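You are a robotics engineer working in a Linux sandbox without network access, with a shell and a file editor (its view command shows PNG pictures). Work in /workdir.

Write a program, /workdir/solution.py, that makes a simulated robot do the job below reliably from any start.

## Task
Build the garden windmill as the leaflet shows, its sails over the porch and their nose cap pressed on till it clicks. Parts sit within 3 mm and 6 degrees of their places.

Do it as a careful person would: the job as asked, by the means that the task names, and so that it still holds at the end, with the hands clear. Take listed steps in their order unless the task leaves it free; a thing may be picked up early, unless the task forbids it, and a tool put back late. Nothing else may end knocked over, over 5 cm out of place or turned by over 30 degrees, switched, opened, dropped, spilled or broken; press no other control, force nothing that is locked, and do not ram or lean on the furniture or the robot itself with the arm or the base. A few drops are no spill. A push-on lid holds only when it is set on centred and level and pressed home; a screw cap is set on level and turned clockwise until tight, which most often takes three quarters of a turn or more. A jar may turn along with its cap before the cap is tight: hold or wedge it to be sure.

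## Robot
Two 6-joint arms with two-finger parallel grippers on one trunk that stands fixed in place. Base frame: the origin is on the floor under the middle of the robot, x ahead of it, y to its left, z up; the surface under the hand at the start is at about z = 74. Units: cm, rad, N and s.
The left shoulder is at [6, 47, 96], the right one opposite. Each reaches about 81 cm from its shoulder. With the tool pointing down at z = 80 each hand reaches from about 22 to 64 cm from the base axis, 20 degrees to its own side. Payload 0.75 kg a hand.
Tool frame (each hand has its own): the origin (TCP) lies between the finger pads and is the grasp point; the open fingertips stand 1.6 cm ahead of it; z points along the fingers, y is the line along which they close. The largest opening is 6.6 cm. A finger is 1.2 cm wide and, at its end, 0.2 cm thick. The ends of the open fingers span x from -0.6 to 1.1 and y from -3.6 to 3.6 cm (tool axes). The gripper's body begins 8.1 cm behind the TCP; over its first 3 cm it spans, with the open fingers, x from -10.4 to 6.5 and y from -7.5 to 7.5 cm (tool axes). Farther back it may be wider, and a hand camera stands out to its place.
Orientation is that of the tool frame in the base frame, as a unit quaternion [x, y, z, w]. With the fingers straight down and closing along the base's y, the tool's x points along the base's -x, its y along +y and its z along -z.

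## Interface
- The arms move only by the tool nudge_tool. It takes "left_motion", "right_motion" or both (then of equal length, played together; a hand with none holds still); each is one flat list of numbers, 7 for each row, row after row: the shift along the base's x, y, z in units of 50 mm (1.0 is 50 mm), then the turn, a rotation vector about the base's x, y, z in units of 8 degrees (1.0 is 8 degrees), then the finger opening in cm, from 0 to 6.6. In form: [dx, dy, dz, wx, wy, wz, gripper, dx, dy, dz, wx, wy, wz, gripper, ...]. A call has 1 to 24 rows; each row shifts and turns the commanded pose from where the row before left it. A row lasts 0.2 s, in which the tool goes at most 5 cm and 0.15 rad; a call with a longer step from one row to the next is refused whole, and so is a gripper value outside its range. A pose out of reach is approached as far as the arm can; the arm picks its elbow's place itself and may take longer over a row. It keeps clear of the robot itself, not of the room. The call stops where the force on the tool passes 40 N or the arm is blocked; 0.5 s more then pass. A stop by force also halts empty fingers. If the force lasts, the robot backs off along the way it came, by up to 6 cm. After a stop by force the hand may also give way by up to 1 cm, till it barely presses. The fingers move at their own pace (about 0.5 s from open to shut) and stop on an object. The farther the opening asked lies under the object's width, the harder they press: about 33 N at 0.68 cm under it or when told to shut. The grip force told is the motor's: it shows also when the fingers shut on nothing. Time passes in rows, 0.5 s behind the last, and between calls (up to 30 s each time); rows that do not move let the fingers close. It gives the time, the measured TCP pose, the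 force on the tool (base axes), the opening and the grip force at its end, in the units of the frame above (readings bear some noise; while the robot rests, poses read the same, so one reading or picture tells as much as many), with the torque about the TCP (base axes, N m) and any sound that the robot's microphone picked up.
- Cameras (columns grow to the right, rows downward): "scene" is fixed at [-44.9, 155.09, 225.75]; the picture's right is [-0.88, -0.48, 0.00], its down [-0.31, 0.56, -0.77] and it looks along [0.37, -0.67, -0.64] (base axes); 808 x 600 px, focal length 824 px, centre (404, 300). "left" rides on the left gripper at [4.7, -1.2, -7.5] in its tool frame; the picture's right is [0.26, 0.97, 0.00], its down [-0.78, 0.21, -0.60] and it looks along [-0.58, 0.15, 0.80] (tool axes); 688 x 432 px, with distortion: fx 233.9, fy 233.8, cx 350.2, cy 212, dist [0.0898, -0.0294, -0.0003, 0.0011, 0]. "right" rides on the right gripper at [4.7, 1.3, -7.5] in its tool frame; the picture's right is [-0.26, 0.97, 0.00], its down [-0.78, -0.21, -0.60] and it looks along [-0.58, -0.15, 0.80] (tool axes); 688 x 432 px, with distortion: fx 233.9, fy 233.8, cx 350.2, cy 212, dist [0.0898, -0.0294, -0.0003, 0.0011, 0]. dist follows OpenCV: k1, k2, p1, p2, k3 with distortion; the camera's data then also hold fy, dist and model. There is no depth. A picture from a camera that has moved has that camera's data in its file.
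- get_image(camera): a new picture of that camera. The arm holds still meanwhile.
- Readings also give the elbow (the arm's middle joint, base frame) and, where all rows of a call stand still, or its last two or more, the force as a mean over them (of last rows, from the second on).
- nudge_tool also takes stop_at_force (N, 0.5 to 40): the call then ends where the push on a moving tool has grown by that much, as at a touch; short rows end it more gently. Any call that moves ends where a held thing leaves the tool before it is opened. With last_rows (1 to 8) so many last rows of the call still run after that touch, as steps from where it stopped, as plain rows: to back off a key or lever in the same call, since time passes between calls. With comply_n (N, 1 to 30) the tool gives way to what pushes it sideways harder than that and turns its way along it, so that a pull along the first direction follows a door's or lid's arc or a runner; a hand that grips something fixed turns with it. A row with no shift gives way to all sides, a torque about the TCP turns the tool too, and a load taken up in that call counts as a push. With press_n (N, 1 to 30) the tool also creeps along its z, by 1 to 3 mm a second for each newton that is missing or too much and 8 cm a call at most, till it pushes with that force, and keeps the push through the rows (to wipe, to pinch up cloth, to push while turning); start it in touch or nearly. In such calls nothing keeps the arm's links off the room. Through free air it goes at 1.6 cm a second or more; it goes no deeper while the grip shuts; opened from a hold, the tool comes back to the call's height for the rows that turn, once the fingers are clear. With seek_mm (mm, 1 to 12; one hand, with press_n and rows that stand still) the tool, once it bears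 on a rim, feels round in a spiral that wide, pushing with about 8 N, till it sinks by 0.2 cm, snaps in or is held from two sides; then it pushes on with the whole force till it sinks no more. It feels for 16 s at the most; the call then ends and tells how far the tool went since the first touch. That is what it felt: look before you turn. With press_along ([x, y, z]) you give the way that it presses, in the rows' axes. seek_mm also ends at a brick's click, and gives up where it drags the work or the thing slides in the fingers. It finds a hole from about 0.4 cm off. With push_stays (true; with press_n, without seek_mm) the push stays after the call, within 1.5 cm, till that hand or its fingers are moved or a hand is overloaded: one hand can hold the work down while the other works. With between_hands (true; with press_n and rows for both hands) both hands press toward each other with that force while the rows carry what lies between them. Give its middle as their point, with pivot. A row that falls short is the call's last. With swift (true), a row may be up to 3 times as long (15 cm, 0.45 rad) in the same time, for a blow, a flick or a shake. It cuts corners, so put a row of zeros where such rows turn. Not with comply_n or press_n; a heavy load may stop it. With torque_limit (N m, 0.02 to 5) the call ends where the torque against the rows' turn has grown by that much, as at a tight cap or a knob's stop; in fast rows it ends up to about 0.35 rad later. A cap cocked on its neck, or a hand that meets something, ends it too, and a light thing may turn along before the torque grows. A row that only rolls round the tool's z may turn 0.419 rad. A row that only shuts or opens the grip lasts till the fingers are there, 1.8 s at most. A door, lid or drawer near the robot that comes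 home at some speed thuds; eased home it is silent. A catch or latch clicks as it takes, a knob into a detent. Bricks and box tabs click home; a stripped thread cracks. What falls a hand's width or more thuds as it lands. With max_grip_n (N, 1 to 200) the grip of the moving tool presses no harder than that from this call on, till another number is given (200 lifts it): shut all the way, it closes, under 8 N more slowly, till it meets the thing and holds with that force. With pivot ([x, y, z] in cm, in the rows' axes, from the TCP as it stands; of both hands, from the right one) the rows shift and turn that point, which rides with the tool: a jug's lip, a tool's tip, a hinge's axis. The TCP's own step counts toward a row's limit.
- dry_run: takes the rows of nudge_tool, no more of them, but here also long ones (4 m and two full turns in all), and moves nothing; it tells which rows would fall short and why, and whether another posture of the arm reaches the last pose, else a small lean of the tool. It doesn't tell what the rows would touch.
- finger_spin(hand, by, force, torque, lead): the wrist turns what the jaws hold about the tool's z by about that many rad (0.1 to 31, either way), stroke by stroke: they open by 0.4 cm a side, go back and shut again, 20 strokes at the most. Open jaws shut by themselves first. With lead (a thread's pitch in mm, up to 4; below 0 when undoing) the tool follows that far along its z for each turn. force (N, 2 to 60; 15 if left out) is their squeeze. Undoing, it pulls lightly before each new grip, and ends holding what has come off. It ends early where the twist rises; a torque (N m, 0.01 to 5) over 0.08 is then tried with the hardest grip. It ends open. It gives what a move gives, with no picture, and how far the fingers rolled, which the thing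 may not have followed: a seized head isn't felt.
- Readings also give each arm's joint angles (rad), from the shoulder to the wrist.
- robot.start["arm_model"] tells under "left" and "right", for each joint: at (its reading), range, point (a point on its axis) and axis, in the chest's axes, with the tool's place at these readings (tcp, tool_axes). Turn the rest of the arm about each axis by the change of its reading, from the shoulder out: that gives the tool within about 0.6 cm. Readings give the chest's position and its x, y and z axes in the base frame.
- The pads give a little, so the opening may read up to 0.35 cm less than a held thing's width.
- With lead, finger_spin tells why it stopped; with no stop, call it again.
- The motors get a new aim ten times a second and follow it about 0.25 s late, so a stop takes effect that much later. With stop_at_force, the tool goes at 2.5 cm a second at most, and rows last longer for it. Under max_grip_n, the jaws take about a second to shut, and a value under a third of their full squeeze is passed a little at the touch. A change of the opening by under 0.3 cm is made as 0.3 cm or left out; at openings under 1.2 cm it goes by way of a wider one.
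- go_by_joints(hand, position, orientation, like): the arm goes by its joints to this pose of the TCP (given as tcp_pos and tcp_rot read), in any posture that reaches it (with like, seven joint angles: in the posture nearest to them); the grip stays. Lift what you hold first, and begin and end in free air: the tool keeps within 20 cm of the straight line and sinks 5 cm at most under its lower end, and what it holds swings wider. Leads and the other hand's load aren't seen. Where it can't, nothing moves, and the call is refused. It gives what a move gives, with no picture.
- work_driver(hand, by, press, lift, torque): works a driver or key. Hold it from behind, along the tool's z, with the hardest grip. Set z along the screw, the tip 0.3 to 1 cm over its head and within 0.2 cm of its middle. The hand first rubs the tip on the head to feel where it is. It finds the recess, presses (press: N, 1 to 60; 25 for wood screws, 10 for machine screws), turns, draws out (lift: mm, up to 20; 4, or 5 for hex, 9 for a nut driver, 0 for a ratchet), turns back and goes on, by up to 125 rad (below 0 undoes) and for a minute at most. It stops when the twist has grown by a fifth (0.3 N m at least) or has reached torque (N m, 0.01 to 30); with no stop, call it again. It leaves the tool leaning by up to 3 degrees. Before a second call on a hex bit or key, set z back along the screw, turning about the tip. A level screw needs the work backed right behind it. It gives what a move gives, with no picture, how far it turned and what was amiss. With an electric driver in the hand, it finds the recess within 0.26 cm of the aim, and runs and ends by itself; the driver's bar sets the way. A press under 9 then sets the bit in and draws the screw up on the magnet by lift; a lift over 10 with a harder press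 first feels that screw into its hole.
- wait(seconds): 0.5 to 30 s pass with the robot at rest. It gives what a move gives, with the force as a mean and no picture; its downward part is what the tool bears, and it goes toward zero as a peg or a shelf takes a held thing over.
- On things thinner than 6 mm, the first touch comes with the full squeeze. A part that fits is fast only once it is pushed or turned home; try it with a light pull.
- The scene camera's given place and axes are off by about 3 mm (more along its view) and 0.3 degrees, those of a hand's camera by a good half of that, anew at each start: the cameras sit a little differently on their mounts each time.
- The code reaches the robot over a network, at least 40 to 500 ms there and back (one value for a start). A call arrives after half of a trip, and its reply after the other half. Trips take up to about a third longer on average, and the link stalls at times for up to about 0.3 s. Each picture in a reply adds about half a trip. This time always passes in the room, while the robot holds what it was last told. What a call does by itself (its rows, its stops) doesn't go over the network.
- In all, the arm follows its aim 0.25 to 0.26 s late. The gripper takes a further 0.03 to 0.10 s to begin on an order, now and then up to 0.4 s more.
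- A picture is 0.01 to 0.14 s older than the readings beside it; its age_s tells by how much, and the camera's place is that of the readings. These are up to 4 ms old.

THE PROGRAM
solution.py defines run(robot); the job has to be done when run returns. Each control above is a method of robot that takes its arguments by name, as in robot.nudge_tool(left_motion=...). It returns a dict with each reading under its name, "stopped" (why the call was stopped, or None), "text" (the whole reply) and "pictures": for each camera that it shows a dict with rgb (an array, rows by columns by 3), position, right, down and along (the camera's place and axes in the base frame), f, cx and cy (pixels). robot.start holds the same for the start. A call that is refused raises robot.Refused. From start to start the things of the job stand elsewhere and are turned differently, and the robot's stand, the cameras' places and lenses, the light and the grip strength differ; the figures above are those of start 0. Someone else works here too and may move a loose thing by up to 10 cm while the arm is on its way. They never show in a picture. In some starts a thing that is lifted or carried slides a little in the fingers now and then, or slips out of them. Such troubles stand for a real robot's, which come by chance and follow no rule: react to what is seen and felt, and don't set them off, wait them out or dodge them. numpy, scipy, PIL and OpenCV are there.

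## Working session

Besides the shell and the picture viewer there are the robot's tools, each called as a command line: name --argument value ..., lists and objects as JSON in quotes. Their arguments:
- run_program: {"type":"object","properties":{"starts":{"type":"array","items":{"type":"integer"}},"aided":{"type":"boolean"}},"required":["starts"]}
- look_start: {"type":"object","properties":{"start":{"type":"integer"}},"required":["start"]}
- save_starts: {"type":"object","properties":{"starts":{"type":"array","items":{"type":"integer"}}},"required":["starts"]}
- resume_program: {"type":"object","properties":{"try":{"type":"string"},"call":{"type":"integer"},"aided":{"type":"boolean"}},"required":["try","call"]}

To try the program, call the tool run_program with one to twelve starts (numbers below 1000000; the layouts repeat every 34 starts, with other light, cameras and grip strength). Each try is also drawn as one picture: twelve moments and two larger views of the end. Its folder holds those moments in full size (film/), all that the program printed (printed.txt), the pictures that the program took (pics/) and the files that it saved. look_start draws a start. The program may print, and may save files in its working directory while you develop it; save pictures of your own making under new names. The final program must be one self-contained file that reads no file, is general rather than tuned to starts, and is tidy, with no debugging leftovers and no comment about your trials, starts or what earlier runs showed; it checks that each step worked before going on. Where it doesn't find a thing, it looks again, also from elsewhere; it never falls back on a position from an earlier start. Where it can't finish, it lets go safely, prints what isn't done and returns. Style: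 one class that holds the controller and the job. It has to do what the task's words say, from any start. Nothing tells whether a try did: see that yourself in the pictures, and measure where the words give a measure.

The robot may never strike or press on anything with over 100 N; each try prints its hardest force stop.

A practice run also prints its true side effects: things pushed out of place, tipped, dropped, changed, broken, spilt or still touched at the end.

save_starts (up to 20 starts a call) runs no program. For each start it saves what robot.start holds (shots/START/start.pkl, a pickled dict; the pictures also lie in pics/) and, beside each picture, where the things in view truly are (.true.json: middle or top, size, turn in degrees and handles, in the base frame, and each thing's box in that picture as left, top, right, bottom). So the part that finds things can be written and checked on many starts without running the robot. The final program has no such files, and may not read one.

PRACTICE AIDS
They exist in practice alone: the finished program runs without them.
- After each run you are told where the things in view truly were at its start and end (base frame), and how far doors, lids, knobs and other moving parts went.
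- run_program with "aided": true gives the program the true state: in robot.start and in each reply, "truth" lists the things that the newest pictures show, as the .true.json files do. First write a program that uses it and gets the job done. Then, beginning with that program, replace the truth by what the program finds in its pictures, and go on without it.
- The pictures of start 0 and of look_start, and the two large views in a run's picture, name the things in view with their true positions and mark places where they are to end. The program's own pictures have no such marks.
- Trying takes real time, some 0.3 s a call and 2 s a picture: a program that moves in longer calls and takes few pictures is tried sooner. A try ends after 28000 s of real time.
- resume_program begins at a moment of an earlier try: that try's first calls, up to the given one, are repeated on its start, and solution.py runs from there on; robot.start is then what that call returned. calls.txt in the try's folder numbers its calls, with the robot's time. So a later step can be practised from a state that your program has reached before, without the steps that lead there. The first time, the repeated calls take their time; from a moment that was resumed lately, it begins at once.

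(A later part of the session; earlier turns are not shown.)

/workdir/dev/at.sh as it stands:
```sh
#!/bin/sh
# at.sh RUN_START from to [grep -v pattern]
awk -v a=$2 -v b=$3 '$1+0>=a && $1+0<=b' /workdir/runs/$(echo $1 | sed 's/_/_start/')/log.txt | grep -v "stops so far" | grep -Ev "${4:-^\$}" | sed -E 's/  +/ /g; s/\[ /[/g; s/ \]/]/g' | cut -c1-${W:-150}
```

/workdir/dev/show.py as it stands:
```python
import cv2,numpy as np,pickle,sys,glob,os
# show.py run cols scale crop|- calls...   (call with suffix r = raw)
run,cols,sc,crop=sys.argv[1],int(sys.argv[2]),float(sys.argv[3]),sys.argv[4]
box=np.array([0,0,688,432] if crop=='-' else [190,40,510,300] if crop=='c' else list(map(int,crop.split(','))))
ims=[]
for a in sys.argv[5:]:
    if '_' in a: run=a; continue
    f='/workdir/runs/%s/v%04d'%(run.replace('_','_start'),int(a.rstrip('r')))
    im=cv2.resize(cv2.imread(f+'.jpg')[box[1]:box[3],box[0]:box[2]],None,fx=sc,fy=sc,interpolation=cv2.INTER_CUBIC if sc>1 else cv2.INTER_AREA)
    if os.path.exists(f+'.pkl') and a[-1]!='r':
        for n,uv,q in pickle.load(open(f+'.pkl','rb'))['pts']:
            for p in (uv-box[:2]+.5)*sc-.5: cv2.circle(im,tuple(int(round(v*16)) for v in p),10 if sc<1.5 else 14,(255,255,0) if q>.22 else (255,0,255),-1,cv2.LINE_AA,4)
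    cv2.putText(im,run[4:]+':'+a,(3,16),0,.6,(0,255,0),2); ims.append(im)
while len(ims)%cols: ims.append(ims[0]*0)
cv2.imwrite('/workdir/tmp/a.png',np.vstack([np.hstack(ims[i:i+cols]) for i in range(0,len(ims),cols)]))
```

```bash
cd /workdir; cat src/d_vision.py; cat dev/debug.py dev/full.py dev/lib.py
```

```text
# ---------------------------------------------------------------- pictures

SIGHTS = np.array([(np.sin(lean) * np.cos(a), np.sin(lean) * np.sin(a), np.cos(lean))
                   for lean, count in ((0, 1), (22 * DEG, 8), (42 * DEG, 12), (60 * DEG, 16))
                   for a in np.arange(count) * 2 * np.pi / count])


def tones(rgb):
    """Brightness and two colour differences, scaled for finding edges."""
    r, g, b = rgb[..., 0], rgb[..., 1], rgb[..., 2]
    total = r + g + b + 60
    return np.stack([total / 520, 3.5 * (r - g) / total, 1.6 * (r + g - 2 * b) / total], -1)


def plain_tones(rgb):
    """Like tones, but blur mixes these evenly, so that edges stay where they are."""
    return (rgb / np.float32(255)) ** 1.4 @ np.array([(1, 3, 1.5), (1, -3, 1.5), (1, 0, -3)], np.float32)


def project(view, points):
    return points[..., :2] / np.maximum(points[..., 2:], 1e-3) * view.f + view.centre


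def rays_of(view, pixels):
    return np.c_[(pixels - view.centre) / view.f, np.ones(len(pixels))]


def on_level(view, pixels, height):
    """Where the rays through these pixels meet a level plane."""
    rays, eye = rays_of(view, pixels) @ view.pose[:3, :3].T, place_of(view.pose)
    return eye + rays * ((height - eye[Z]) / np.minimum(rays[:, Z], -1e-3))[:, None]


def find_table(views):
    """The pose of the table top: that at which wood gives way to something else all along its rim."""
    grid = np.stack(np.meshgrid(np.arange(0.0, 120), np.arange(-100.0, 101), [TABLE]), -1)[:, :, 0]
    wood, seen = 0, np.float32(0.01)
    for view in views:
        pixels = project(view, apply(inv(view.pose), grid))
        wood, seen = wood + lookup(np.sqrt(view.wood) * view.free, pixels), seen + lookup(view.free, pixels)
    wood = np.where(seen > 1, wood / seen, np.nan)
    rim = np.array([(x, y, 0) for t in np.linspace(-0.97, 0.97, 40) for side in (1, -1) for x, y in ((side, t), (t, side))])
    best = np.array([58.0, 0, 0])
    for step in (1.5, 0.4):
        stances = best + step * np.mgrid[-12:13, -18:19, -15:16].reshape(3, -1).T * (1, 1, DEG)
        inner, outer = (lookup(wood, (apply(standing(stances), rim * TABLE_HALF + by * np.trunc(rim)) - grid[0, 0])[..., :2])
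                        for by in (-step - 0.3, step + 0.3))
        best = stances[np.nansum(inner - outer, 1).argmax()]
    return standing(best)


def ahead(points):
    """Whether points lie where the table roughly is."""
    return (points[..., X] > 19) & (points[..., X] < 88) & (np.abs(points[..., Y]) < 68)


def lookup(image, pixels):
    flat = np.clip(pixels, -9, 9999).astype(np.float32).reshape(len(pixels), -1, 2)
    return cv2.remap(image, flat, None, cv2.INTER_LINEAR).reshape(pixels.shape[:-1] + image.shape[2:])


def blank_out(view, mask, corners, margin):
    """Strikes a convex solid, given in the camera's axes, from a mask."""
    front, back = corners[corners[:, Z] >= 0.3], corners[corners[:, Z] < 0.3][:, None]
    if len(front):
        cut = back + (front - back) * ((0.3 - back[..., Z]) / (front[:, Z] - back[..., Z]))[..., None]
        hull = cv2.convexHull(project(view, np.vstack([front, cut.reshape(-1, 3)])).round().astype(np.int32))
        cv2.fillConvexPoly(mask, hull, 0)
        cv2.polylines(mask, [hull], True, 0, 2 * margin + 1)


def camera_pose(picture):
    pose = move(*picture["position"])
    pose[:3, :3] = Rotation.from_matrix(np.array([picture[k] for k in ("right", "down", "along")]).T).as_matrix()
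    return pose


def develop(picture):
    """A picture without lens distortion, with its tones and its light as judged by the table top."""
    f, centre = picture["f"], np.array([picture["cx"], picture["cy"]])
    lens, ideal = (np.array([[f, 0, centre[0]], [0, fy, centre[1]], [0, 0, 1]]) for fy in (picture.get("fy", f), f))
    inner = np.pad(np.ones(np.subtract(picture["rgb"].shape[:2], 8), np.uint8), 4)
    rgb, free = (cv2.undistort(image, lens, np.array(picture.get("dist", np.zeros(5))), None, ideal)
                 for image in (np.asarray(picture["rgb"], np.uint8), inner))
    view = Bag(rgb=rgb, f=f, centre=centre, pose=camera_pose(picture), free=free * inner, light=np.ones(3),
               tone=tones(cv2.GaussianBlur(rgb.astype(np.float32), (0, 0), 0.6)),
               plain=cv2.GaussianBlur(plain_tones(rgb), (0, 0), 0.6))
    pixels = np.argwhere(free[::8, ::8])[:, ::-1] * 8
    wood = rgb[pixels[:, 1], pixels[:, 0]].astype(float)
    wood = wood[ahead(on_level(view, pixels, TABLE)) & (wood[:, 0] > 90) & (wood[:, 1] > 1.1 * wood[:, 2])]
    if len(wood) > 30:
        view.light = np.percentile(wood, 55, axis=0) / PAINTS["table"]
    view.wood = likeness(view, view.tone, np.array(PAINTS["table"]), np.float32(1))
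    return view


def cast(bodies, rays):
    """Depth, paint, normal and body number where each ray first meets a (solids, pose) of the list."""
    hit = Bag(depth=np.full(len(rays), np.inf), paint=np.zeros((len(rays), 3)) + PAINTS["table"],
              normal=np.zeros((len(rays), 3)), body=np.full(len(rays), -1))
    for number, (solids, pose) in enumerate(bodies):
        eye, along = place_of(inv(pose)), rays @ pose[:3, :3] + 1e-12
        a, b = (solids.low - eye) / along, (solids.high - eye) / along
        near = np.flatnonzero(np.minimum(a, b).max(1).clip(0) < np.minimum(np.maximum(a, b).min(1), hit.depth))
        if not len(near):
            continue
        slope = solids.planes[:, :3] @ along[near].T + 1e-12
        reach = -(solids.planes[:, :3] @ eye + solids.planes[:, 3])[:, None] / slope
        entries = np.where(slope < 0, reach, -np.inf)
        entry = np.maximum.reduceat(entries, solids.first)
        leave = np.minimum.reduceat(np.where(slope > 0, reach, np.inf), solids.first)
        entry[(entry >= leave) | (entry <= 0)] = np.inf
        solid, depth = entry.argmin(0), entry.min(0)
        face = ((entries == depth) & (solids.owner[:, None] == solid)).argmax(0)
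        first = depth < hit.depth[near]
        near = near[first]
        hit.depth[near], hit.paint[near], hit.body[near] = depth[first], solids.paints[solid[first]], number
        hit.normal[near] = solids.planes[face[first], :3] @ pose[:3, :3].T
    return hit


def shaded(hit, up):
    """The colours of a cast under light from above, and how much each surface faces that light."""
    facing = np.where(hit.body < 0, 1, np.clip(hit.normal @ up, -0.2, 1))
    lit = np.maximum(facing, facing * (2 - facing))
    return hit.paint * (SIDE_LIGHT + (1 - SIDE_LIGHT) * lit[:, None]), facing


def likeness(view, seen, colours, facing):
    """From 0 to 1: how well the tones seen agree with these colours in the picture's light."""
    due = tones(np.minimum(colours * view.light, 255)).astype(np.float32)
    slack = (0.32 - 0.14 * facing).astype(np.float32)
    miss = (np.log((seen[..., 0] + 1e-3) / due[..., 0]) / slack) ** 2
    miss += ((seen[..., 1] - due[..., 1]) / (0.06 + 0.25 * np.abs(due[..., 1] - 0.24))) ** 2
    miss += ((seen[..., 2] - due[..., 2]) / (0.07 + 0.15 * np.abs(due[..., 2] - 0.47))) ** 2
    return 1 / (1 + 0.25 * miss) ** 2


def gloss_likeness(view, seen, colours, facing):
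    """Like likeness, for paint, whose tops may be pale with glare."""
    glare = 85 * (facing > 0.9)[..., None]
    return np.maximum(likeness(view, seen, colours, facing), 0.6 * likeness(view, seen, colours + glare, facing))


def templates(thing, rest):
    """For each line of sight, points on and around a thing that rests so.

    A row holds the point, the thing's colour there or next to it, how much that surface faces the light,
    whether the point is on the thing, and whether it bears the key paint.
    """
    key = rest.round(2).tobytes()
    if key not in thing.templates:
        corners, rows, random = apply(rest, thing.corners), [], np.random.default_rng(0)
        middle = (corners.min(0) + corners.max(0)) / 2
        for sight in SIGHTS:
            eye = move(*(middle + (30 + thing.radius) * sight)) @ spin(Z, np.arctan2(sight[Y], sight[X]))
            eye = eye @ spin(Y, np.arccos(sight[Z]) + np.pi)
            flat = project(Bag(f=1, centre=0), apply(inv(eye), corners))
            step = np.sqrt(np.ptp(flat, axis=0).prod()) / 36
            halo = round(0.012 / step) + 1
            grid = np.stack(np.meshgrid(*(np.arange(low - 2 * halo * step, high + 2 * halo * step, step)
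                                          for low, high in zip(flat.min(0), flat.max(0))), [1.0]), -1)
            hit = cast([(thing, inv(eye) @ rest)], grid.reshape(-1, 3))
            away, nearest = distance_transform_edt(hit.body.reshape(grid.shape[:2]) < 0, return_indices=True)
            away, nearest = away.ravel(), np.ravel_multi_index(nearest, away.shape).ravel()
            used = np.flatnonzero((away == 0) | ((away > halo) & (away <= 2 * halo)))
            colours, facing = shaded(hit, eye[Z, :3])
            _, group, sizes = np.unique(hit.paint[used] @ (1, 1e3, 1e6) + 0.5 * (facing[used] > 0.5),
                                        return_inverse=True, return_counts=True)
            share = np.cumsum(sizes[np.sort(group)] ** -0.5)
            order = np.lexsort((random.random(len(used)), group))
            drawn = used[order[np.searchsorted(share, (np.arange(120) + 0.5) / 120 * share[-1])]]
            source = nearest[drawn]
            rows.append(np.c_[apply(eye, grid.reshape(-1, 3)[drawn] * hit.depth[source, None]), colours[source],
                              facing[source], away[drawn] == 0, (hit.paint[drawn] == PAINTS[thing.key]).all(1)])
        thing.templates[key] = np.array(rows, np.float32)
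    return thing.templates[key]


def match(view, template, spots, stride=1):
    """How much a picture speaks for a thing at each (x, y, yaw); what it doesn't show counts nothing."""
    poses = inv(view.pose) @ standing(spots)
    toward_eye = -np.einsum("nij,ni->nj", poses[:, :3, :3], place_of(poses)) - template[0, :, :3].mean(0)
    rows = template[(toward_eye @ SIGHTS.T).argmax(1), ::stride]
    pixels = project(view, apply(poses.astype(np.float32), rows[..., :3]))
    like = gloss_likeness(view, lookup(view.tone, pixels), rows[..., 3:6], rows[..., 6])
    ground = lookup(view.ground, pixels)
    vote = 0.6 * (like - ground - 0.02) / (like + ground + 0.02) + 0.4 * (like - ground)
    return (np.where(rows[..., 7] > 0, vote, -np.maximum(vote, 0)) * lookup(view.unclaimed, pixels)).mean(1)


def search(views, thing, rest, random, allowed):
    """The likeliest poses of a thing on the table by its colours, each with the pictures that show it best."""
    template = templates(thing, rest)
    marks = template[template[..., 8] > 0]
    typical = marks[marks[:, 6].argsort()[[len(marks) // 3, len(marks) * 5 // 6]]]
    seeds, scores = [np.zeros((0, 3))], [np.zeros(0)]
    for view in views:
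        like = np.maximum(*(gloss_likeness(view, view.tone[::2, ::2], mark[3:6], mark[6]) for mark in typical))
        like = (like - view.ground[::2, ::2]) * view.unclaimed[::2, ::2]
        pixels = np.argwhere(like > 0.1)[:, ::-1] * 2
        pixels = pixels[allowed(on_level(view, pixels, TABLE + marks[:, Z].mean()))]
        if not len(pixels):
            continue
        _, cell, crowd = np.unique(pixels // 24 @ (1, 99), return_inverse=True, return_counts=True)
        chance = like[pixels[:, 1] // 2, pixels[:, 0] // 2].astype(float) ** 2 / np.sqrt(crowd[cell])
        count = min(8 * len(pixels), 800 + 3000 // len(views))
        pixels = pixels[random.choice(len(pixels), count, p=chance / chance.sum())]
        mark, yaw = marks[random.integers(len(marks), size=count), None, :3], random.uniform(-np.pi, np.pi, count)
        places = on_level(view, pixels, TABLE + mark[:, 0, Z]) - apply(spin(Z, yaw), mark)[:, 0]
        seeds.append(np.c_[places[:, :2], yaw])
        scores.append(np.where(allowed(places), match(view, template, seeds[-1], 3), -1))
    seeds = np.vstack(seeds)[np.argsort(-np.concatenate(scores))]
    spread = np.array([0.5 + 0.15 * thing.radius, 0.5 + 0.15 * thing.radius, 0.12 + 1 / thing.radius])

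    def shown(view, spot):
        return lookup(view.unclaimed, project(view, apply(inv(view.pose) @ standing(spot), template[0, :, :3]))).mean()

    while len(seeds):
        near = length(seeds[:, :2] - seeds[0, :2]) < 2 + 0.6 * thing.radius
        spots, seeds = seeds[near][:6], seeds[~near]
        nearest = sorted(views, key=lambda view: -shown(view, spots[0]) / length(place_of(view.pose - standing(spots[0]))))[:3]
        for scale in (1, 0.8, 0.6, 0.4, 0.3, 0.2, 0.12, 0.07):
            tries = np.repeat(spots[:max(1, round(6 * scale))], 20, axis=0)
            tries[1:] += random.normal(size=tries[1:].shape) * spread * scale
            tries = np.vstack([tries, spots[0] + np.outer(np.arange(1, 8), (0, 0, np.pi / 4))])
            score = sum(match(view, template, tries) for view in nearest)
            spots = tries[np.argsort(-score)]
        yield Bag(score=score.max() / (0.3 + sum(shown(view, spots[0]) for view in nearest)), pose=standing(spots[0]) @ rest,
                  views=[view for view in nearest if shown(view, spots[0]) > 0.25])


def visible_edges(view, bodies):
    """The edges of the first body that should show, with the change of tone due across each."""
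    thing, pose = bodies[0]
    points, tangents = apply(pose, thing.points), thing.tangents @ pose[:3, :3].T
    flat = points[:, :2] / np.maximum(points[:, 2:], 1e-3)
    along = tangents[:, :2] - flat * tangents[:, 2:]
    span = length(along) * 0.16 * view.f / np.maximum(points[:, Z], 1e-3)
    span *= (points[:, Z] > 2) & (lookup(view.free, project(view, points)) > 0)
    pitch = max(2.5, span.sum() / 900)
    used = np.flatnonzero(np.diff(np.cumsum(span) // pitch, prepend=0))
    used = used[cast(bodies, np.c_[flat[used], np.ones(len(used))]).depth > 0.998 * points[used, Z] - 0.03]
    points, flat, along = points[used], flat[used], unit(along[used])
    normals = np.c_[-along[:, 1], along[:, 0]]
    beside = np.vstack([flat + pixels / view.f * normals for pixels in (-1.5, -0.05, 0.05, 1.5)])
    hit = cast(bodies, np.c_[beside, np.ones(len(beside))])
    due = np.split(tones(np.minimum(shaded(hit, view.pose[Z, :3])[0] * view.light, 270)), 4)
    paint, normal, body = (np.split(values, 4) for values in (hit.paint, hit.normal, hit.body))
    step = (due[3] + due[2] - due[1] - due[0]) / 2
    smooth = (paint[1] == paint[2]).all(1) & ((normal[1] * normal[2]).sum(1) > 0.85)
    shows = (((due[3] - due[0]) * (due[2] - due[1])).sum(1) > 0.005) & ~smooth
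    points, normals = points[shows], normals[shows]
    slope = np.c_[normals, -(normals * flat[shows]).sum(1)] * view.f / points[:, 2:] @ pose[:3, :3]
    return Bag(pixels=project(view, points), normals=normals, step=step[shows], level=(due[1] + due[2])[shows, 0] / 2,
               outer=np.minimum(body[1], body[2])[shows] < 0, due=np.minimum(np.square(step[shows]).sum(1) / 0.05, 1),
               shadowed=np.interp(length(points), (13, 20), (0.7, 0.2)), motion=np.c_[slope, np.cross(apply(inv(pose), points), slope)])
< truncated lines 258-331 >
...ne
        if turn == 0 and np.einsum("ij,jk,ik->i", edges.motion, spread, edges.motion).mean() > 1:
            step = rough_fit(view, edges, spread, random)
        else:
            fit = fine_fit(view, edges, spread, drift)
            step = fit.step
            if turn == 4 or np.abs(edges.motion @ step).max() < 1.2:
                fit.pull, fit.step, fit.edges = fit.pull + fit.information @ drift, drift + step, edges
                return fit
        drift = drift + step
        edges = visible_edges(view, [(thing, pose @ twist(drift))] + bodies[1:])


def support(fit):
    """How much of a picture's edges a fit accounts for; an edge claimed twice counts once."""
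    crowd = np.exp(-np.square(fit.pixels[:, None] - fit.pixels).sum(-1) / 8) @ fit.weights
    return (fit.weights ** 2 / (crowd + 1e-6)).sum()


def far_fit(view, bodies, noise, upset, least, random):
    """The move of the first body, by up to several times an upset, that accounts for clearly more edges, or None."""
    (thing, pose), (spread, axes), found = bodies[0], upset, None
    for step in random.normal(size=(60, 6)) * spread * (3, 3, 3, 2, 2, 2):
        jump = axes @ twist(step) @ inv(axes)
        root = adjoint(inv(jump) @ axes) * spread
        fit = fit_body(view, [(thing, pose @ jump)] + bodies[1:], noise + root @ root.T, random)
        if fit and fit.quality > 0.35 and fit.quality * support(fit) > least:
            least, found = fit.quality * support(fit), jump @ twist(fit.step)
    return found


def edge_credit(view, bodies):
    """How many of the first body's edges show in the picture, less a share of those that should."""
    edges = visible_edges(view, bodies)
    return (edge_strength(view, edges, 1).max(1) - 0.25 * edges.due).sum() if len(edges.due) else 0


def mismatches(view, scenes, region):
    """How badly each of several scenes, drawn over a part of the picture and lit face by face as that is, agrees with it."""
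    outside = np.ones_like(view.free)
    blank_out(view, outside, region, 3)
    x, y, width, height = cv2.boundingRect((view.free > outside).astype(np.uint8))
    if width * height < 30:
        return np.zeros(len(scenes))
    stride = int(np.sqrt(width * height) / 110) + 1
    window = np.s_[y:y + height:stride, x:x + width:stride]
    used, seen = (view.free > outside)[window], view.tone[window]
    rays, misses = rays_of(view, np.mgrid[window][::-1].reshape(2, -1).T), []
    for bodies in scenes:
        hit = cast(bodies, rays)
        colours = np.minimum(shaded(hit, view.pose[Z, :3])[0].reshape(seen.shape) * view.light, 255)
        faces = np.unique((hit.normal.round(2) @ (1, 1e3, 1e6))[used.ravel()], return_inverse=True)[1]
        for due, real in zip(np.moveaxis(colours, -1, 0), view.rgb[window][used].T):
            due[used] *= np.clip((np.bincount(faces, real) + 500) / (np.bincount(faces, due[used]) + 500), 0.5, 1.4)[faces]
        real, due = (cv2.GaussianBlur(image.mean(2) * used + 1, (0, 0), 14 / stride) for image in (view.rgb[window], colours))
        colours *= (real / due)[..., None]
        miss = np.square(seen - tones(cv2.GaussianBlur(colours, (0, 0), 1.0 / stride))).sum(-1)
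        misses.append(stride ** 2 * (miss / (miss + 0.3))[used].sum() - 8 * edge_credit(view, bodies))
    return np.array(misses)



# ---- dev harness
import pickle, time, os, traceback
np.set_printoptions(precision=2, suppress=True, linewidth=220)
class Counted:
    def __init__(s, r, n=0): s.r, s.n, s.start, s.Refused, s.last = r, n, r.start, r.Refused, r.start
    truth = (); watch = ()
    def __getattr__(s, k):
        def f(**kw):
            s.n += 1
            out = getattr(s.r, k)(**kw)
            if k != 'get_image': s.last = out
            elif 'truth' in out: s.truth = out['truth']
            for l in out['text'].split('\n'):
                if k != 'get_image' and not l.startswith(('time', 'left_', 'right_', 'chest', 'left joints', 'right joints', 'stops so far')): log('NOTE', l[:160])
            return out
        return f
LOG = open('log.txt', 'w'); R = None
def log(*a):
    print(R.n if R else 0, *[('%.2f' % x if isinstance(x, float) else x) for x in a], file=LOG, flush=True)
Windmill.trace = lambda s, *a: (a[0] != 'cand' or R.n > 40) and log(*a)
_look, _snap = Windmill.look, Windmill.snap
def look(w, hand, *a, **k):
    v = _look(w, hand, *a, **k); v.pose = w.camera(hand)
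    pts = [(n, visible_edges(v, w.scene_of(v, n)).pixels.astype(np.float32), f.quality) for n, f in v.fits.items() if f]
    pickle.dump(dict(pts=pts, pose=v.pose, f=v.f, centre=v.centre, light=v.light, hand=hand, arm=Bag(**{**vars(w.arms[hand]),'view':None}), free=cv2.imencode('.png', v.free)[1],
                     parts={n: w.pose_of(n) for n in w.parts}), open('v%04d.pkl' % R.n, 'wb'))
    log('  look', hand, ' '.join('%s:%d' % (n[:3] + n[8:], f.quality * 100) for n, f in v.fits.items() if f))
    for n in R.watch:
        if n in w.parts and R.truth:
            m = w.parts[n].model; c = apply(w.pose_of(n), [(m.low + m.high) / 2])[0]; t = min(R.truth, key=lambda t: length(t['centre'] - c))
            if length(t['centre'] - c) < 2.5: log('    true', t['name'][-8:], t['centre'], t['yaw'], t['tilt'], t['foot_top_z'], 'err', c - t['centre'])
    return v
def snap(w, hand):
    v = _snap(w, hand); cv2.imwrite('v%04d.jpg' % R.n, v.rgb[..., ::-1], [cv2.IMWRITE_JPEG_QUALITY, 95, cv2.IMWRITE_JPEG_SAMPLING_FACTOR, cv2.IMWRITE_JPEG_SAMPLING_FACTOR_444]); return v
Windmill.look, Windmill.snap = look, snap
_edge = Windmill.edge_to; EDGE = open('edge.txt', 'w')
def edge(w, hand, joints, *a):
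    arm = w.arms[hand]; start, before = arm.joints.copy(), arm.aim.copy(); out = _edge(w, hand, joints, *a)
    print(R.n, hand, (arm.load or 'none').split()[0], traceback.extract_stack()[-2].name, *['%.5f' % x for x in np.r_[start, joints, arm.joints, before, arm.aim, R.last[hand + '_wrist_force'], R.last[hand + '_moment']]], file=EDGE, flush=True); return out
Windmill.edge_to = edge
_drive = Windmill.drive; PUSH = open('push.txt', 'w')
def drive(w, **aims):
    try: return _drive(w, **aims)
    finally:
        for h in aims:
            a = w.arms[h]
            if a.push.any(): print(R.n, h, *['%.4f' % x for x in np.r_[a.joints, np.array(aims[h])[-1], a.push, R.last[h + '_wrist_force'], R.last[h + '_moment']]], file=PUSH, flush=True)
Windmill.drive = drive
def save(w, tag):
    d = {k: v for k, v in vars(w).items() if k != 'robot' and not callable(v)}
    d['parts'] = {n: Bag(**{**vars(p), 'model': None, 'seat': p.seat and next((('SEATS', k) for k in SEATS if SEATS[k] is p.seat), 'HOLDERS')}) for n, p in w.parts.items()}
    pickle.dump((R.n, d), open('state%04d.pkl' % R.n, 'wb')); log('=====', tag, 'cpu', round(time.process_time()))
def begin(robot, resume=None):
    global R
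    R = Counted(robot)
    if not resume or 'arm_model' in robot.start and robot.start.get('time', 1) == 0: return Windmill(R)
    if isinstance(resume, list):
        def miss(f):
            arms = pickle.load(open(f, 'rb'))[1]['arms']
            if 'left_tcp_pos' in robot.start: return sum(length(place_of(SHOULDERS[h] @ joint_frames(arms[h].joints)[-1]) - robot.start[h + '_tcp_pos']) for h in HANDS)
            return sum(length(place_of(SHOULDERS[h] @ joint_frames(arms[h].joints)[-1] @ arms[h].told_mount) - p['position']) for h, p in robot.start['pictures'].items() if h in HANDS)
        resume = min(['/workdir/runs/%s_start%s/state%04d.pkl' % (*r.split('_')[:2], int(r.split('_')[2])) for r in resume], key=miss)
    R.which = int(resume.split('_start')[1].split('/')[0])
    w = Windmill.__new__(Windmill); R.n, d = pickle.load(open(resume, 'rb')); vars(w).update(d); w.robot = R
    w.failures = getattr(w, 'failures', [])
    for a in w.arms.values(): a.push = np.resize(a.push, 6)
    for n, p in w.parts.items():
        if hasattr(p, 'seated'): p.seat = 'SEATS' if p.seated else 'HOLDERS' if p.on in FIXTURES else None; del p.seated
        p.model, p.seat = MODELS[n], p.seat and (SEATS[p.seat[1]] if isinstance(p.seat, tuple) else globals()[p.seat][n])
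    return w

_advance = Windmill.advance
def advance(w, n): save(w, n); return _advance(w, n)
Windmill.advance = advance
_place = Windmill.place_foot
def place(w): save(w, 'site'); return _place(w)
Windmill.place_foot = place
import builtins
def print(*a, **k):
    if 'file' not in k: log('TROUBLE' if 'Trouble' in a[0] else 'NOTE', *a, [f.name for f in traceback.extract_tb(__import__('sys').exc_info()[2])][2:])
    if 'file' in k or 'Trouble' not in a[0]: builtins.print(*a, **k)
def run(robot):
    w = begin(robot)
    try: w.build()
    except Exception as e: log('FAIL', e, traceback.format_exc()[-900:])
    save(w, 'end')
import os
os.environ.setdefault('OPENBLAS_NUM_THREADS','1')
import glob,pickle,time,sys,json
exec(compile(''.join(open(f).read() for f in sorted(glob.glob('/workdir/src/*.py'))),'/workdir/tmp/all.py','exec'))
open('/workdir/tmp/all.py','w').write(''.join(open(f).read() for f in sorted(glob.glob('/workdir/src/*.py'))))
np.set_printoptions(precision=2,suppress=True,linewidth=200)
def sdir(s): return glob.glob(f'/workdir/runs/01[567]_start{s}')[0]
def sheet(ims,cols,size,name='/workdir/tmp/a.png'):
    out=[]
    for im in ims:
        s=min(size[0]/im.shape[1],size[1]/im.shape[0]); im=cv2.resize(im,None,fx=s,fy=s,interpolation=cv2.INTER_AREA)
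        out.append(cv2.copyMakeBorder(im,0,max(0,size[1]-im.shape[0]),0,max(0,size[0]-im.shape[1]),0)[:size[1],:size[0]])
    while len(out)%cols: out.append(np.zeros_like(out[0]))
    cv2.imwrite(name,np.vstack([np.hstack(out[i:i+cols]) for i in range(0,len(out),cols)]))
def draw(rgb,pts,box=None,scale=2,label=''):
    """pts: list of (pixels, weights)"""
    if box is None: box=np.array([0,0,rgb.shape[1],rgb.shape[0]])
    box=np.array(box)
    im=cv2.resize(rgb[box[1]:box[3],box[0]:box[2],::-1],None,fx=scale,fy=scale,interpolation=cv2.INTER_CUBIC)
    for uv,w in pts:
        for i,p in enumerate((uv-box[:2]+.5)*scale-.5):
            cv2.circle(im,tuple(int(round(v*16)) for v in p),16,(255,255,0) if w is None or w[i]>0.25 else (255,0,255),-1,cv2.LINE_AA,4)
    cv2.putText(im,label,(4,18),0,.6,(0,255,0),2)
    return im
TRUE={'windmill foot':'foot','porch':'porch','stage deck':'deck','white railing':'railing','large thatched storey':'large','medium thatched storey':'medium','small thatched storey':'small','green cap floor':'floor','windshaft':'shaft','cap roof':'roof','cream sail pair':'cream','red sail pair':'red','red finial':'finial','yellow nose cap':'nose','nose cap':'nose'}
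class Fake:
    def __init__(s,n):
        s.start=pickle.load(open(f'/workdir/shots/{n}/start.pkl','rb')); s.k={'left':0,'right':0}; s.n=n; s.truth={}
    def get_image(s,camera):
        r=pickle.load(open(f'{sdir(s.n)}/{camera}{s.k[camera]}.pkl','rb')); s.k[camera]+=1
        for t in r['truth']:
            s.truth[TRUE.get(t['name'],t['name'])]=upright(*t['centre'][:2],t['foot_top_z'][0],t['yaw']*DEG)
            if t['name'] not in TRUE: s.other=t
        return r
def overlay(w,v,scale=2,box=None,label='',names=None):
    pts=[]; v.pose=w.camera(v.hand,v.joints)
    for n in names or w.parts:
        e=visible_edges(v,w.scene_of(v,n))
        if len(e.pixels)>3: pts.append((e.pixels,edge_strength(v,e,1).max(1)))
    return draw(v.rgb,pts,box,scale,label)
def state(run,call=None):
    d='/workdir/runs/'+run.replace('_','_start'); f=d+'/state%04d.pkl'%call if call else sorted(glob.glob(d+'/state*.pkl'))[-1]
    w=Windmill.__new__(Windmill); n,d=pickle.load(open(f,'rb')); vars(w).update(d)
    w.failures = getattr(w, 'failures', [])
    for a in w.arms.values(): a.push = np.resize(a.push, 6)
    for n, p in w.parts.items():
        if hasattr(p, 'seated'): p.seat = 'SEATS' if p.seated else 'HOLDERS' if p.on in FIXTURES else None; del p.seated
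        p.model, p.seat = MODELS[n], p.seat and (SEATS[p.seat[1]] if isinstance(p.seat, tuple) else globals()[p.seat][n])
    return w
def why(w,st,show=10):
    names=[next((n for n,m in MODELS.items() if m.bulk is o[0]),'?') for o in st.obstacles]
    for i in np.argsort(st.table.ravel())[:show]:
        h,k,g=np.unravel_index(i,st.table.shape); G=st.thing.grips[g]; hand=HANDS[h]
        if np.isinf(st.table[h,k,g]): break
        Q=w.joints_for(hand,drawn_back(st.tools[k,g],st.out,np.array([0,.4,1])[:,None]*STAND_OFF))
        c={n:w.clearance(hand,Q,hand_balls(G.opening),o,True).min() for n,o in [('-',[]),('self',[(st.thing.bulk,st.poses[k])])]+[(n,[o]) for n,o in zip(names,st.obstacles)]}
        n=min(c,key=c.get); print(hand,k,'w',G.width,'tilt',round(np.arcsin(G.pose[Z,X])/DEG),'cost %.2f'%st.table[h,k,g],n,round(c[n],2),Q[0])
def saved(f):
    """a view and a stand-in belief from a saved look"""
    if '/' not in f: r,c=f.rsplit('_',1); f='/workdir/runs/%s/v%04d.pkl'%(r.replace('_','_start'),int(c))
    d=pickle.load(open(f,'rb')); rgb=np.ascontiguousarray(cv2.imread(f[:-3]+'jpg')[...,::-1])
    v=Bag(rgb=rgb,f=d['f'],centre=d['centre'],pose=d['pose'],light=d['light'],hand=d['hand'],free=cv2.imdecode(d['free'],0),arm=d['arm'],parts=d['parts'],q={n:q for n,_,q in d['pts']},
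          tone=tones(cv2.GaussianBlur(rgb.astype(np.float32),(0,0),0.6)),plain=cv2.GaussianBlur(plain_tones(rgb),(0,0),0.6))
    v.whole=cv2.erode((rgb.max(2)>0).astype(np.uint8),np.ones((9,9)),borderValue=0)
    v.jaws=[(JAW,inv(v.arm.mount)@np.diag([1,s,1,1])@move(y=v.arm.width/2)) for s in (1,-1)]
    v.wood=likeness(v,v.tone,np.array(PAINTS['table']),np.float32(1))
    w=Windmill.__new__(Windmill); w.parts={n:Bag(model=MODELS[n],pose=p,hand=None) for n,p in d['parts'].items()}; w.random=np.random.default_rng(0)
    return w,v
def grips(w,st):
  for k in range(min(len(st.poses),4)):
    print(k,place_of(st.poses[k]),*[[(G.width,round(np.arcsin(G.pose[Z,X])/DEG)) for g,G in enumerate(st.thing.grips) if np.isfinite(st.table[h,k,g]) and w.has_room(st,h,k,g)][:12] for h in (0,1)])
def st0(run):
    d='/workdir/runs/'+run.replace('_','_start'); f=sorted(glob.glob(d+'/state*.pkl'))[0]
    w=Windmill.__new__(Windmill); n,d=pickle.load(open(f,'rb')); vars(w).update(d)
    for n, p in w.parts.items(): p.model, p.seat = MODELS[n], p.seat and (SEATS[p.seat[1]] if isinstance(p.seat, tuple) else globals()[p.seat][n])
    return w
def topmap(w,scale=5,label=''):
    im=np.full((int(80*scale),int(150*scale),3),255,np.uint8)
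    px=lambda p:np.c_[(75-p[:,1])*scale,(92-p[:,0])*scale].astype(np.int32)
    cv2.polylines(im,[px(apply(w.table,np.array([(1,1,0),(1,-1,0),(-1,-1,0),(-1,1,0)])*TABLE_HALF))],True,(0,0,0))
    cv2.line(im,(0,int((92-17.8)*scale)),(im.shape[1],int((92-17.8)*scale)),(255,0,0))
    for n in sorted(w.parts,key=lambda n:w.pose_of(n)[2,3]):
        for c,_ in MODELS[n].bulk.shapes:
            h=cv2.convexHull(px(apply(w.pose_of(n),c))); cv2.fillConvexPoly(im,h,[min(255,v)*.9 for v in PAINTS[MODELS[n].key][::-1]]); cv2.polylines(im,[h],True,(0,0,0))
    cv2.putText(im,label,(4,18),0,.6,(0,0,255),2)
    return im
```

```bash
cd /workdir; W=150 dev/at.sh 038_67 25 70 cand
```

```text
26 facing deck [0. 403.82]
26 facing floor [0. 522.89]
26 facing large [0. 808.82]
26 facing medium [0. 957.3]
26 facing small [0. 754.04]
26 facing roof [175.45 0.]
26 facing porch [0. 141.93]
26 facing porch [0. 178.77]
26 facing floor [0. 774.35]
26 facing roof [0. 269.71]
26 facing deck [0. 993.61]
26 facing large [0. 902.8]
26 facing foot [1504.7 1751.77 1832.25 0.]
26 facing small [0. 730.53]
26 facing medium [0. 1013.9]
26 ===== site cpu 12
26 site [49.17 -2.28 -1.25] [array([45. , 2. , -0.35])] ['finial'] 18.13
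26 plan finial to block skew 0.00 right -2.83 1.40 0.17
29 look right cre:68 foo:49 roo:53 blo:78 flo:62 por:11 fin:49
33 look right foo:48 cre:74 roo:47 fin:50
33 at grip [0.08 -0.1 0.01 -0.01 0.01 0.]
36 look right foo:51 cre:86 roo:49 blo:77 fin:49
36 held 1.24 [0.12 0.03 -0.29 -0. -0. -0.]
39 look right blo:63 sha:45 red:48 cre:58 fin:36
43 look right blo:61 sha:38 cre:64 fin:36
43 hover [0. 0. 1.35] [-0.03 0.11 1.33 0. 0.01 0.] [0.03 -0.05 0.]
46 look right blo:60 sha:37 cre:65 fin:36
46 hover [0. 0. 1.35] [0.01 0.01 1.38 0. 0. 0.] [0.02 -0.06 -0.03]
47 lower [-0.01 -0.07 1.06 0. -0. -0.] [0. 0. -0.]
48 lower [0.03 -0.05 0.66 -0. -0. 0.] [0. 0. -0.]
49 lower [-0.01 -0.06 0.31 -0. 0. 0.] [0. 0. -0.]
50 lower [-0.05 -0.04 0.16 0. -0. -0.] [0. 0. -0.]
51 lower [-0.08 0.05 0.11 0. 0.01 0.] [0. 0. -0.]
52 lower [-0.22 0.25 0.1 0.01 0. 0.] [0. 0. -0.]
53 look right blo:0 sha:1 cre:75 fin:37
55 NOTE stopped in row 1 (right hand): the force on the tool passed its limit at 40 N (the readings are from after the stop); the commanded pose is no
55 TROUBLE Trouble with the foot: the move was cut short (stopped in row 1 (right hand): the force on the tool passed its limit at 40 N (the readings 
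60 look right blo:34 sha:3 red:45 cre:70 nos:52 fin:15
62 look right blo:38 sha:4 cre:54 red:28 roo:71 nos:43 fin:3
62 review finial -2
```

```bash
cd /workdir; W=170 dev/at.sh 038_67 62 140 | head -60; cd dev; python show.py 038_67 3 1 - 36 39 46 53 60 62; ls ../runs/038_start67 | head -20; sed -n 44,60p ../runs/038_start67/calls.txt | cut -c1-300
```

```text
62 look right blo:38 sha:4 cre:54 red:28 roo:71 nos:43 fin:3
62 review finial -2
94 TROUBLE Trouble with the foot: the finial is nowhere to be seen. []
97 look right blo:46 sha:3 roo:67 red:26 flo:52 cre:72 nos:55 fin:7
100 look right blo:6 roo:70 sha:1 fin:7
100 review finial -2
131 TROUBLE Trouble with the foot: the finial is nowhere to be seen. []
134 look right blo:31 sha:2 red:46 cre:65 nos:62 fin:6
136 look right blo:45 sha:3 cre:43 red:44 fin:7
136 review finial -2
calls.txt
edge.txt
film
film.png
log.txt
pics
printed.txt
push.txt
solution.py
state0026.pkl
state0458.pkl
v0003.jpg
v0006.jpg
v0008.jpg
v0010.jpg
v0012.jpg
v0014.jpg
v0016.jpg
v0018.jpg
v0020.jpg
44 97.5 s go_by_joints
45 98.7 s go_by_joints
46 99.1 s get_image
47 100.4 s go_by_joints
48 101.5 s go_by_joints
49 102.6 s go_by_joints
50 103.7 s go_by_joints
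51 104.9 s go_by_joints
52 106.0 s go_by_joints
53 106.4 s get_image
54 107.8 s go_by_joints
55 109.0 s nudge_tool
56 110.1 s go_by_joints
57 112.2 s nudge_tool
58 113.5 s nudge_tool
59 115.4 s nudge_tool
60 115.8 s get_image
```

View /workdir/tmp/a.png

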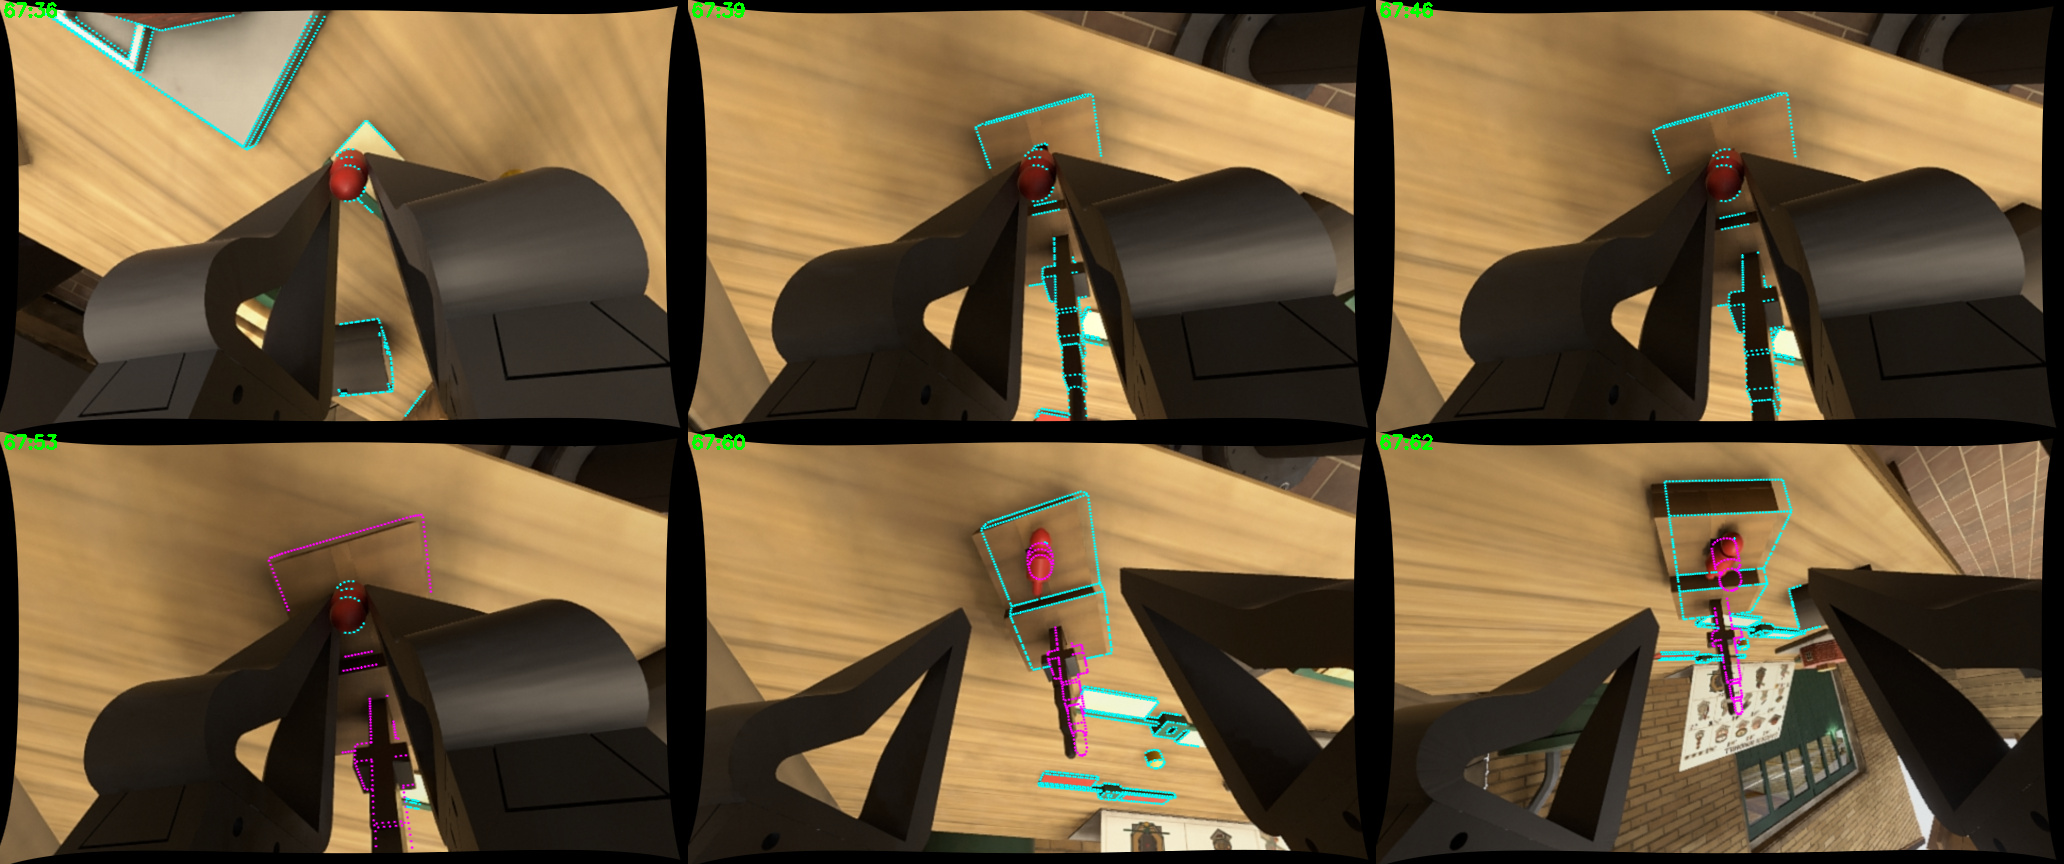

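```bash
cd /workdir/dev; python show.py 038_67 3 3 250,40,450,260 46r 53r 60r 62r 97r 100r; grep -n -i "finial\|block" ../runs/038_start67/printed.txt | head; grep -E "^(4[4-9]|5[0-6]) " ../runs/038_start67/edge.txt | awk '{print $1,$4, $(NF-5),$(NF-4),$(NF-3)}'
```

```text
1:Not done: porch, deck, railing 1, railing 2, railing 3, railing 4, railing 5, railing 6, railing 7, railing 8, large, medium, small, floor, shaft, roof, cream, red, nose, finial.
44 poise -1.70000 0.60000 -4.70000
45 poise 0.90000 0.30000 3.30000
47 lower -3.20000 -1.20000 3.40000
48 lower 0.70000 0.70000 4.10000
49 lower 1.60000 1.70000 3.30000
50 lower -1.50000 -0.10000 9.50000
51 lower 0.60000 1.00000 9.40000
52 lower -11.40000 -1.40000 10.50000
```

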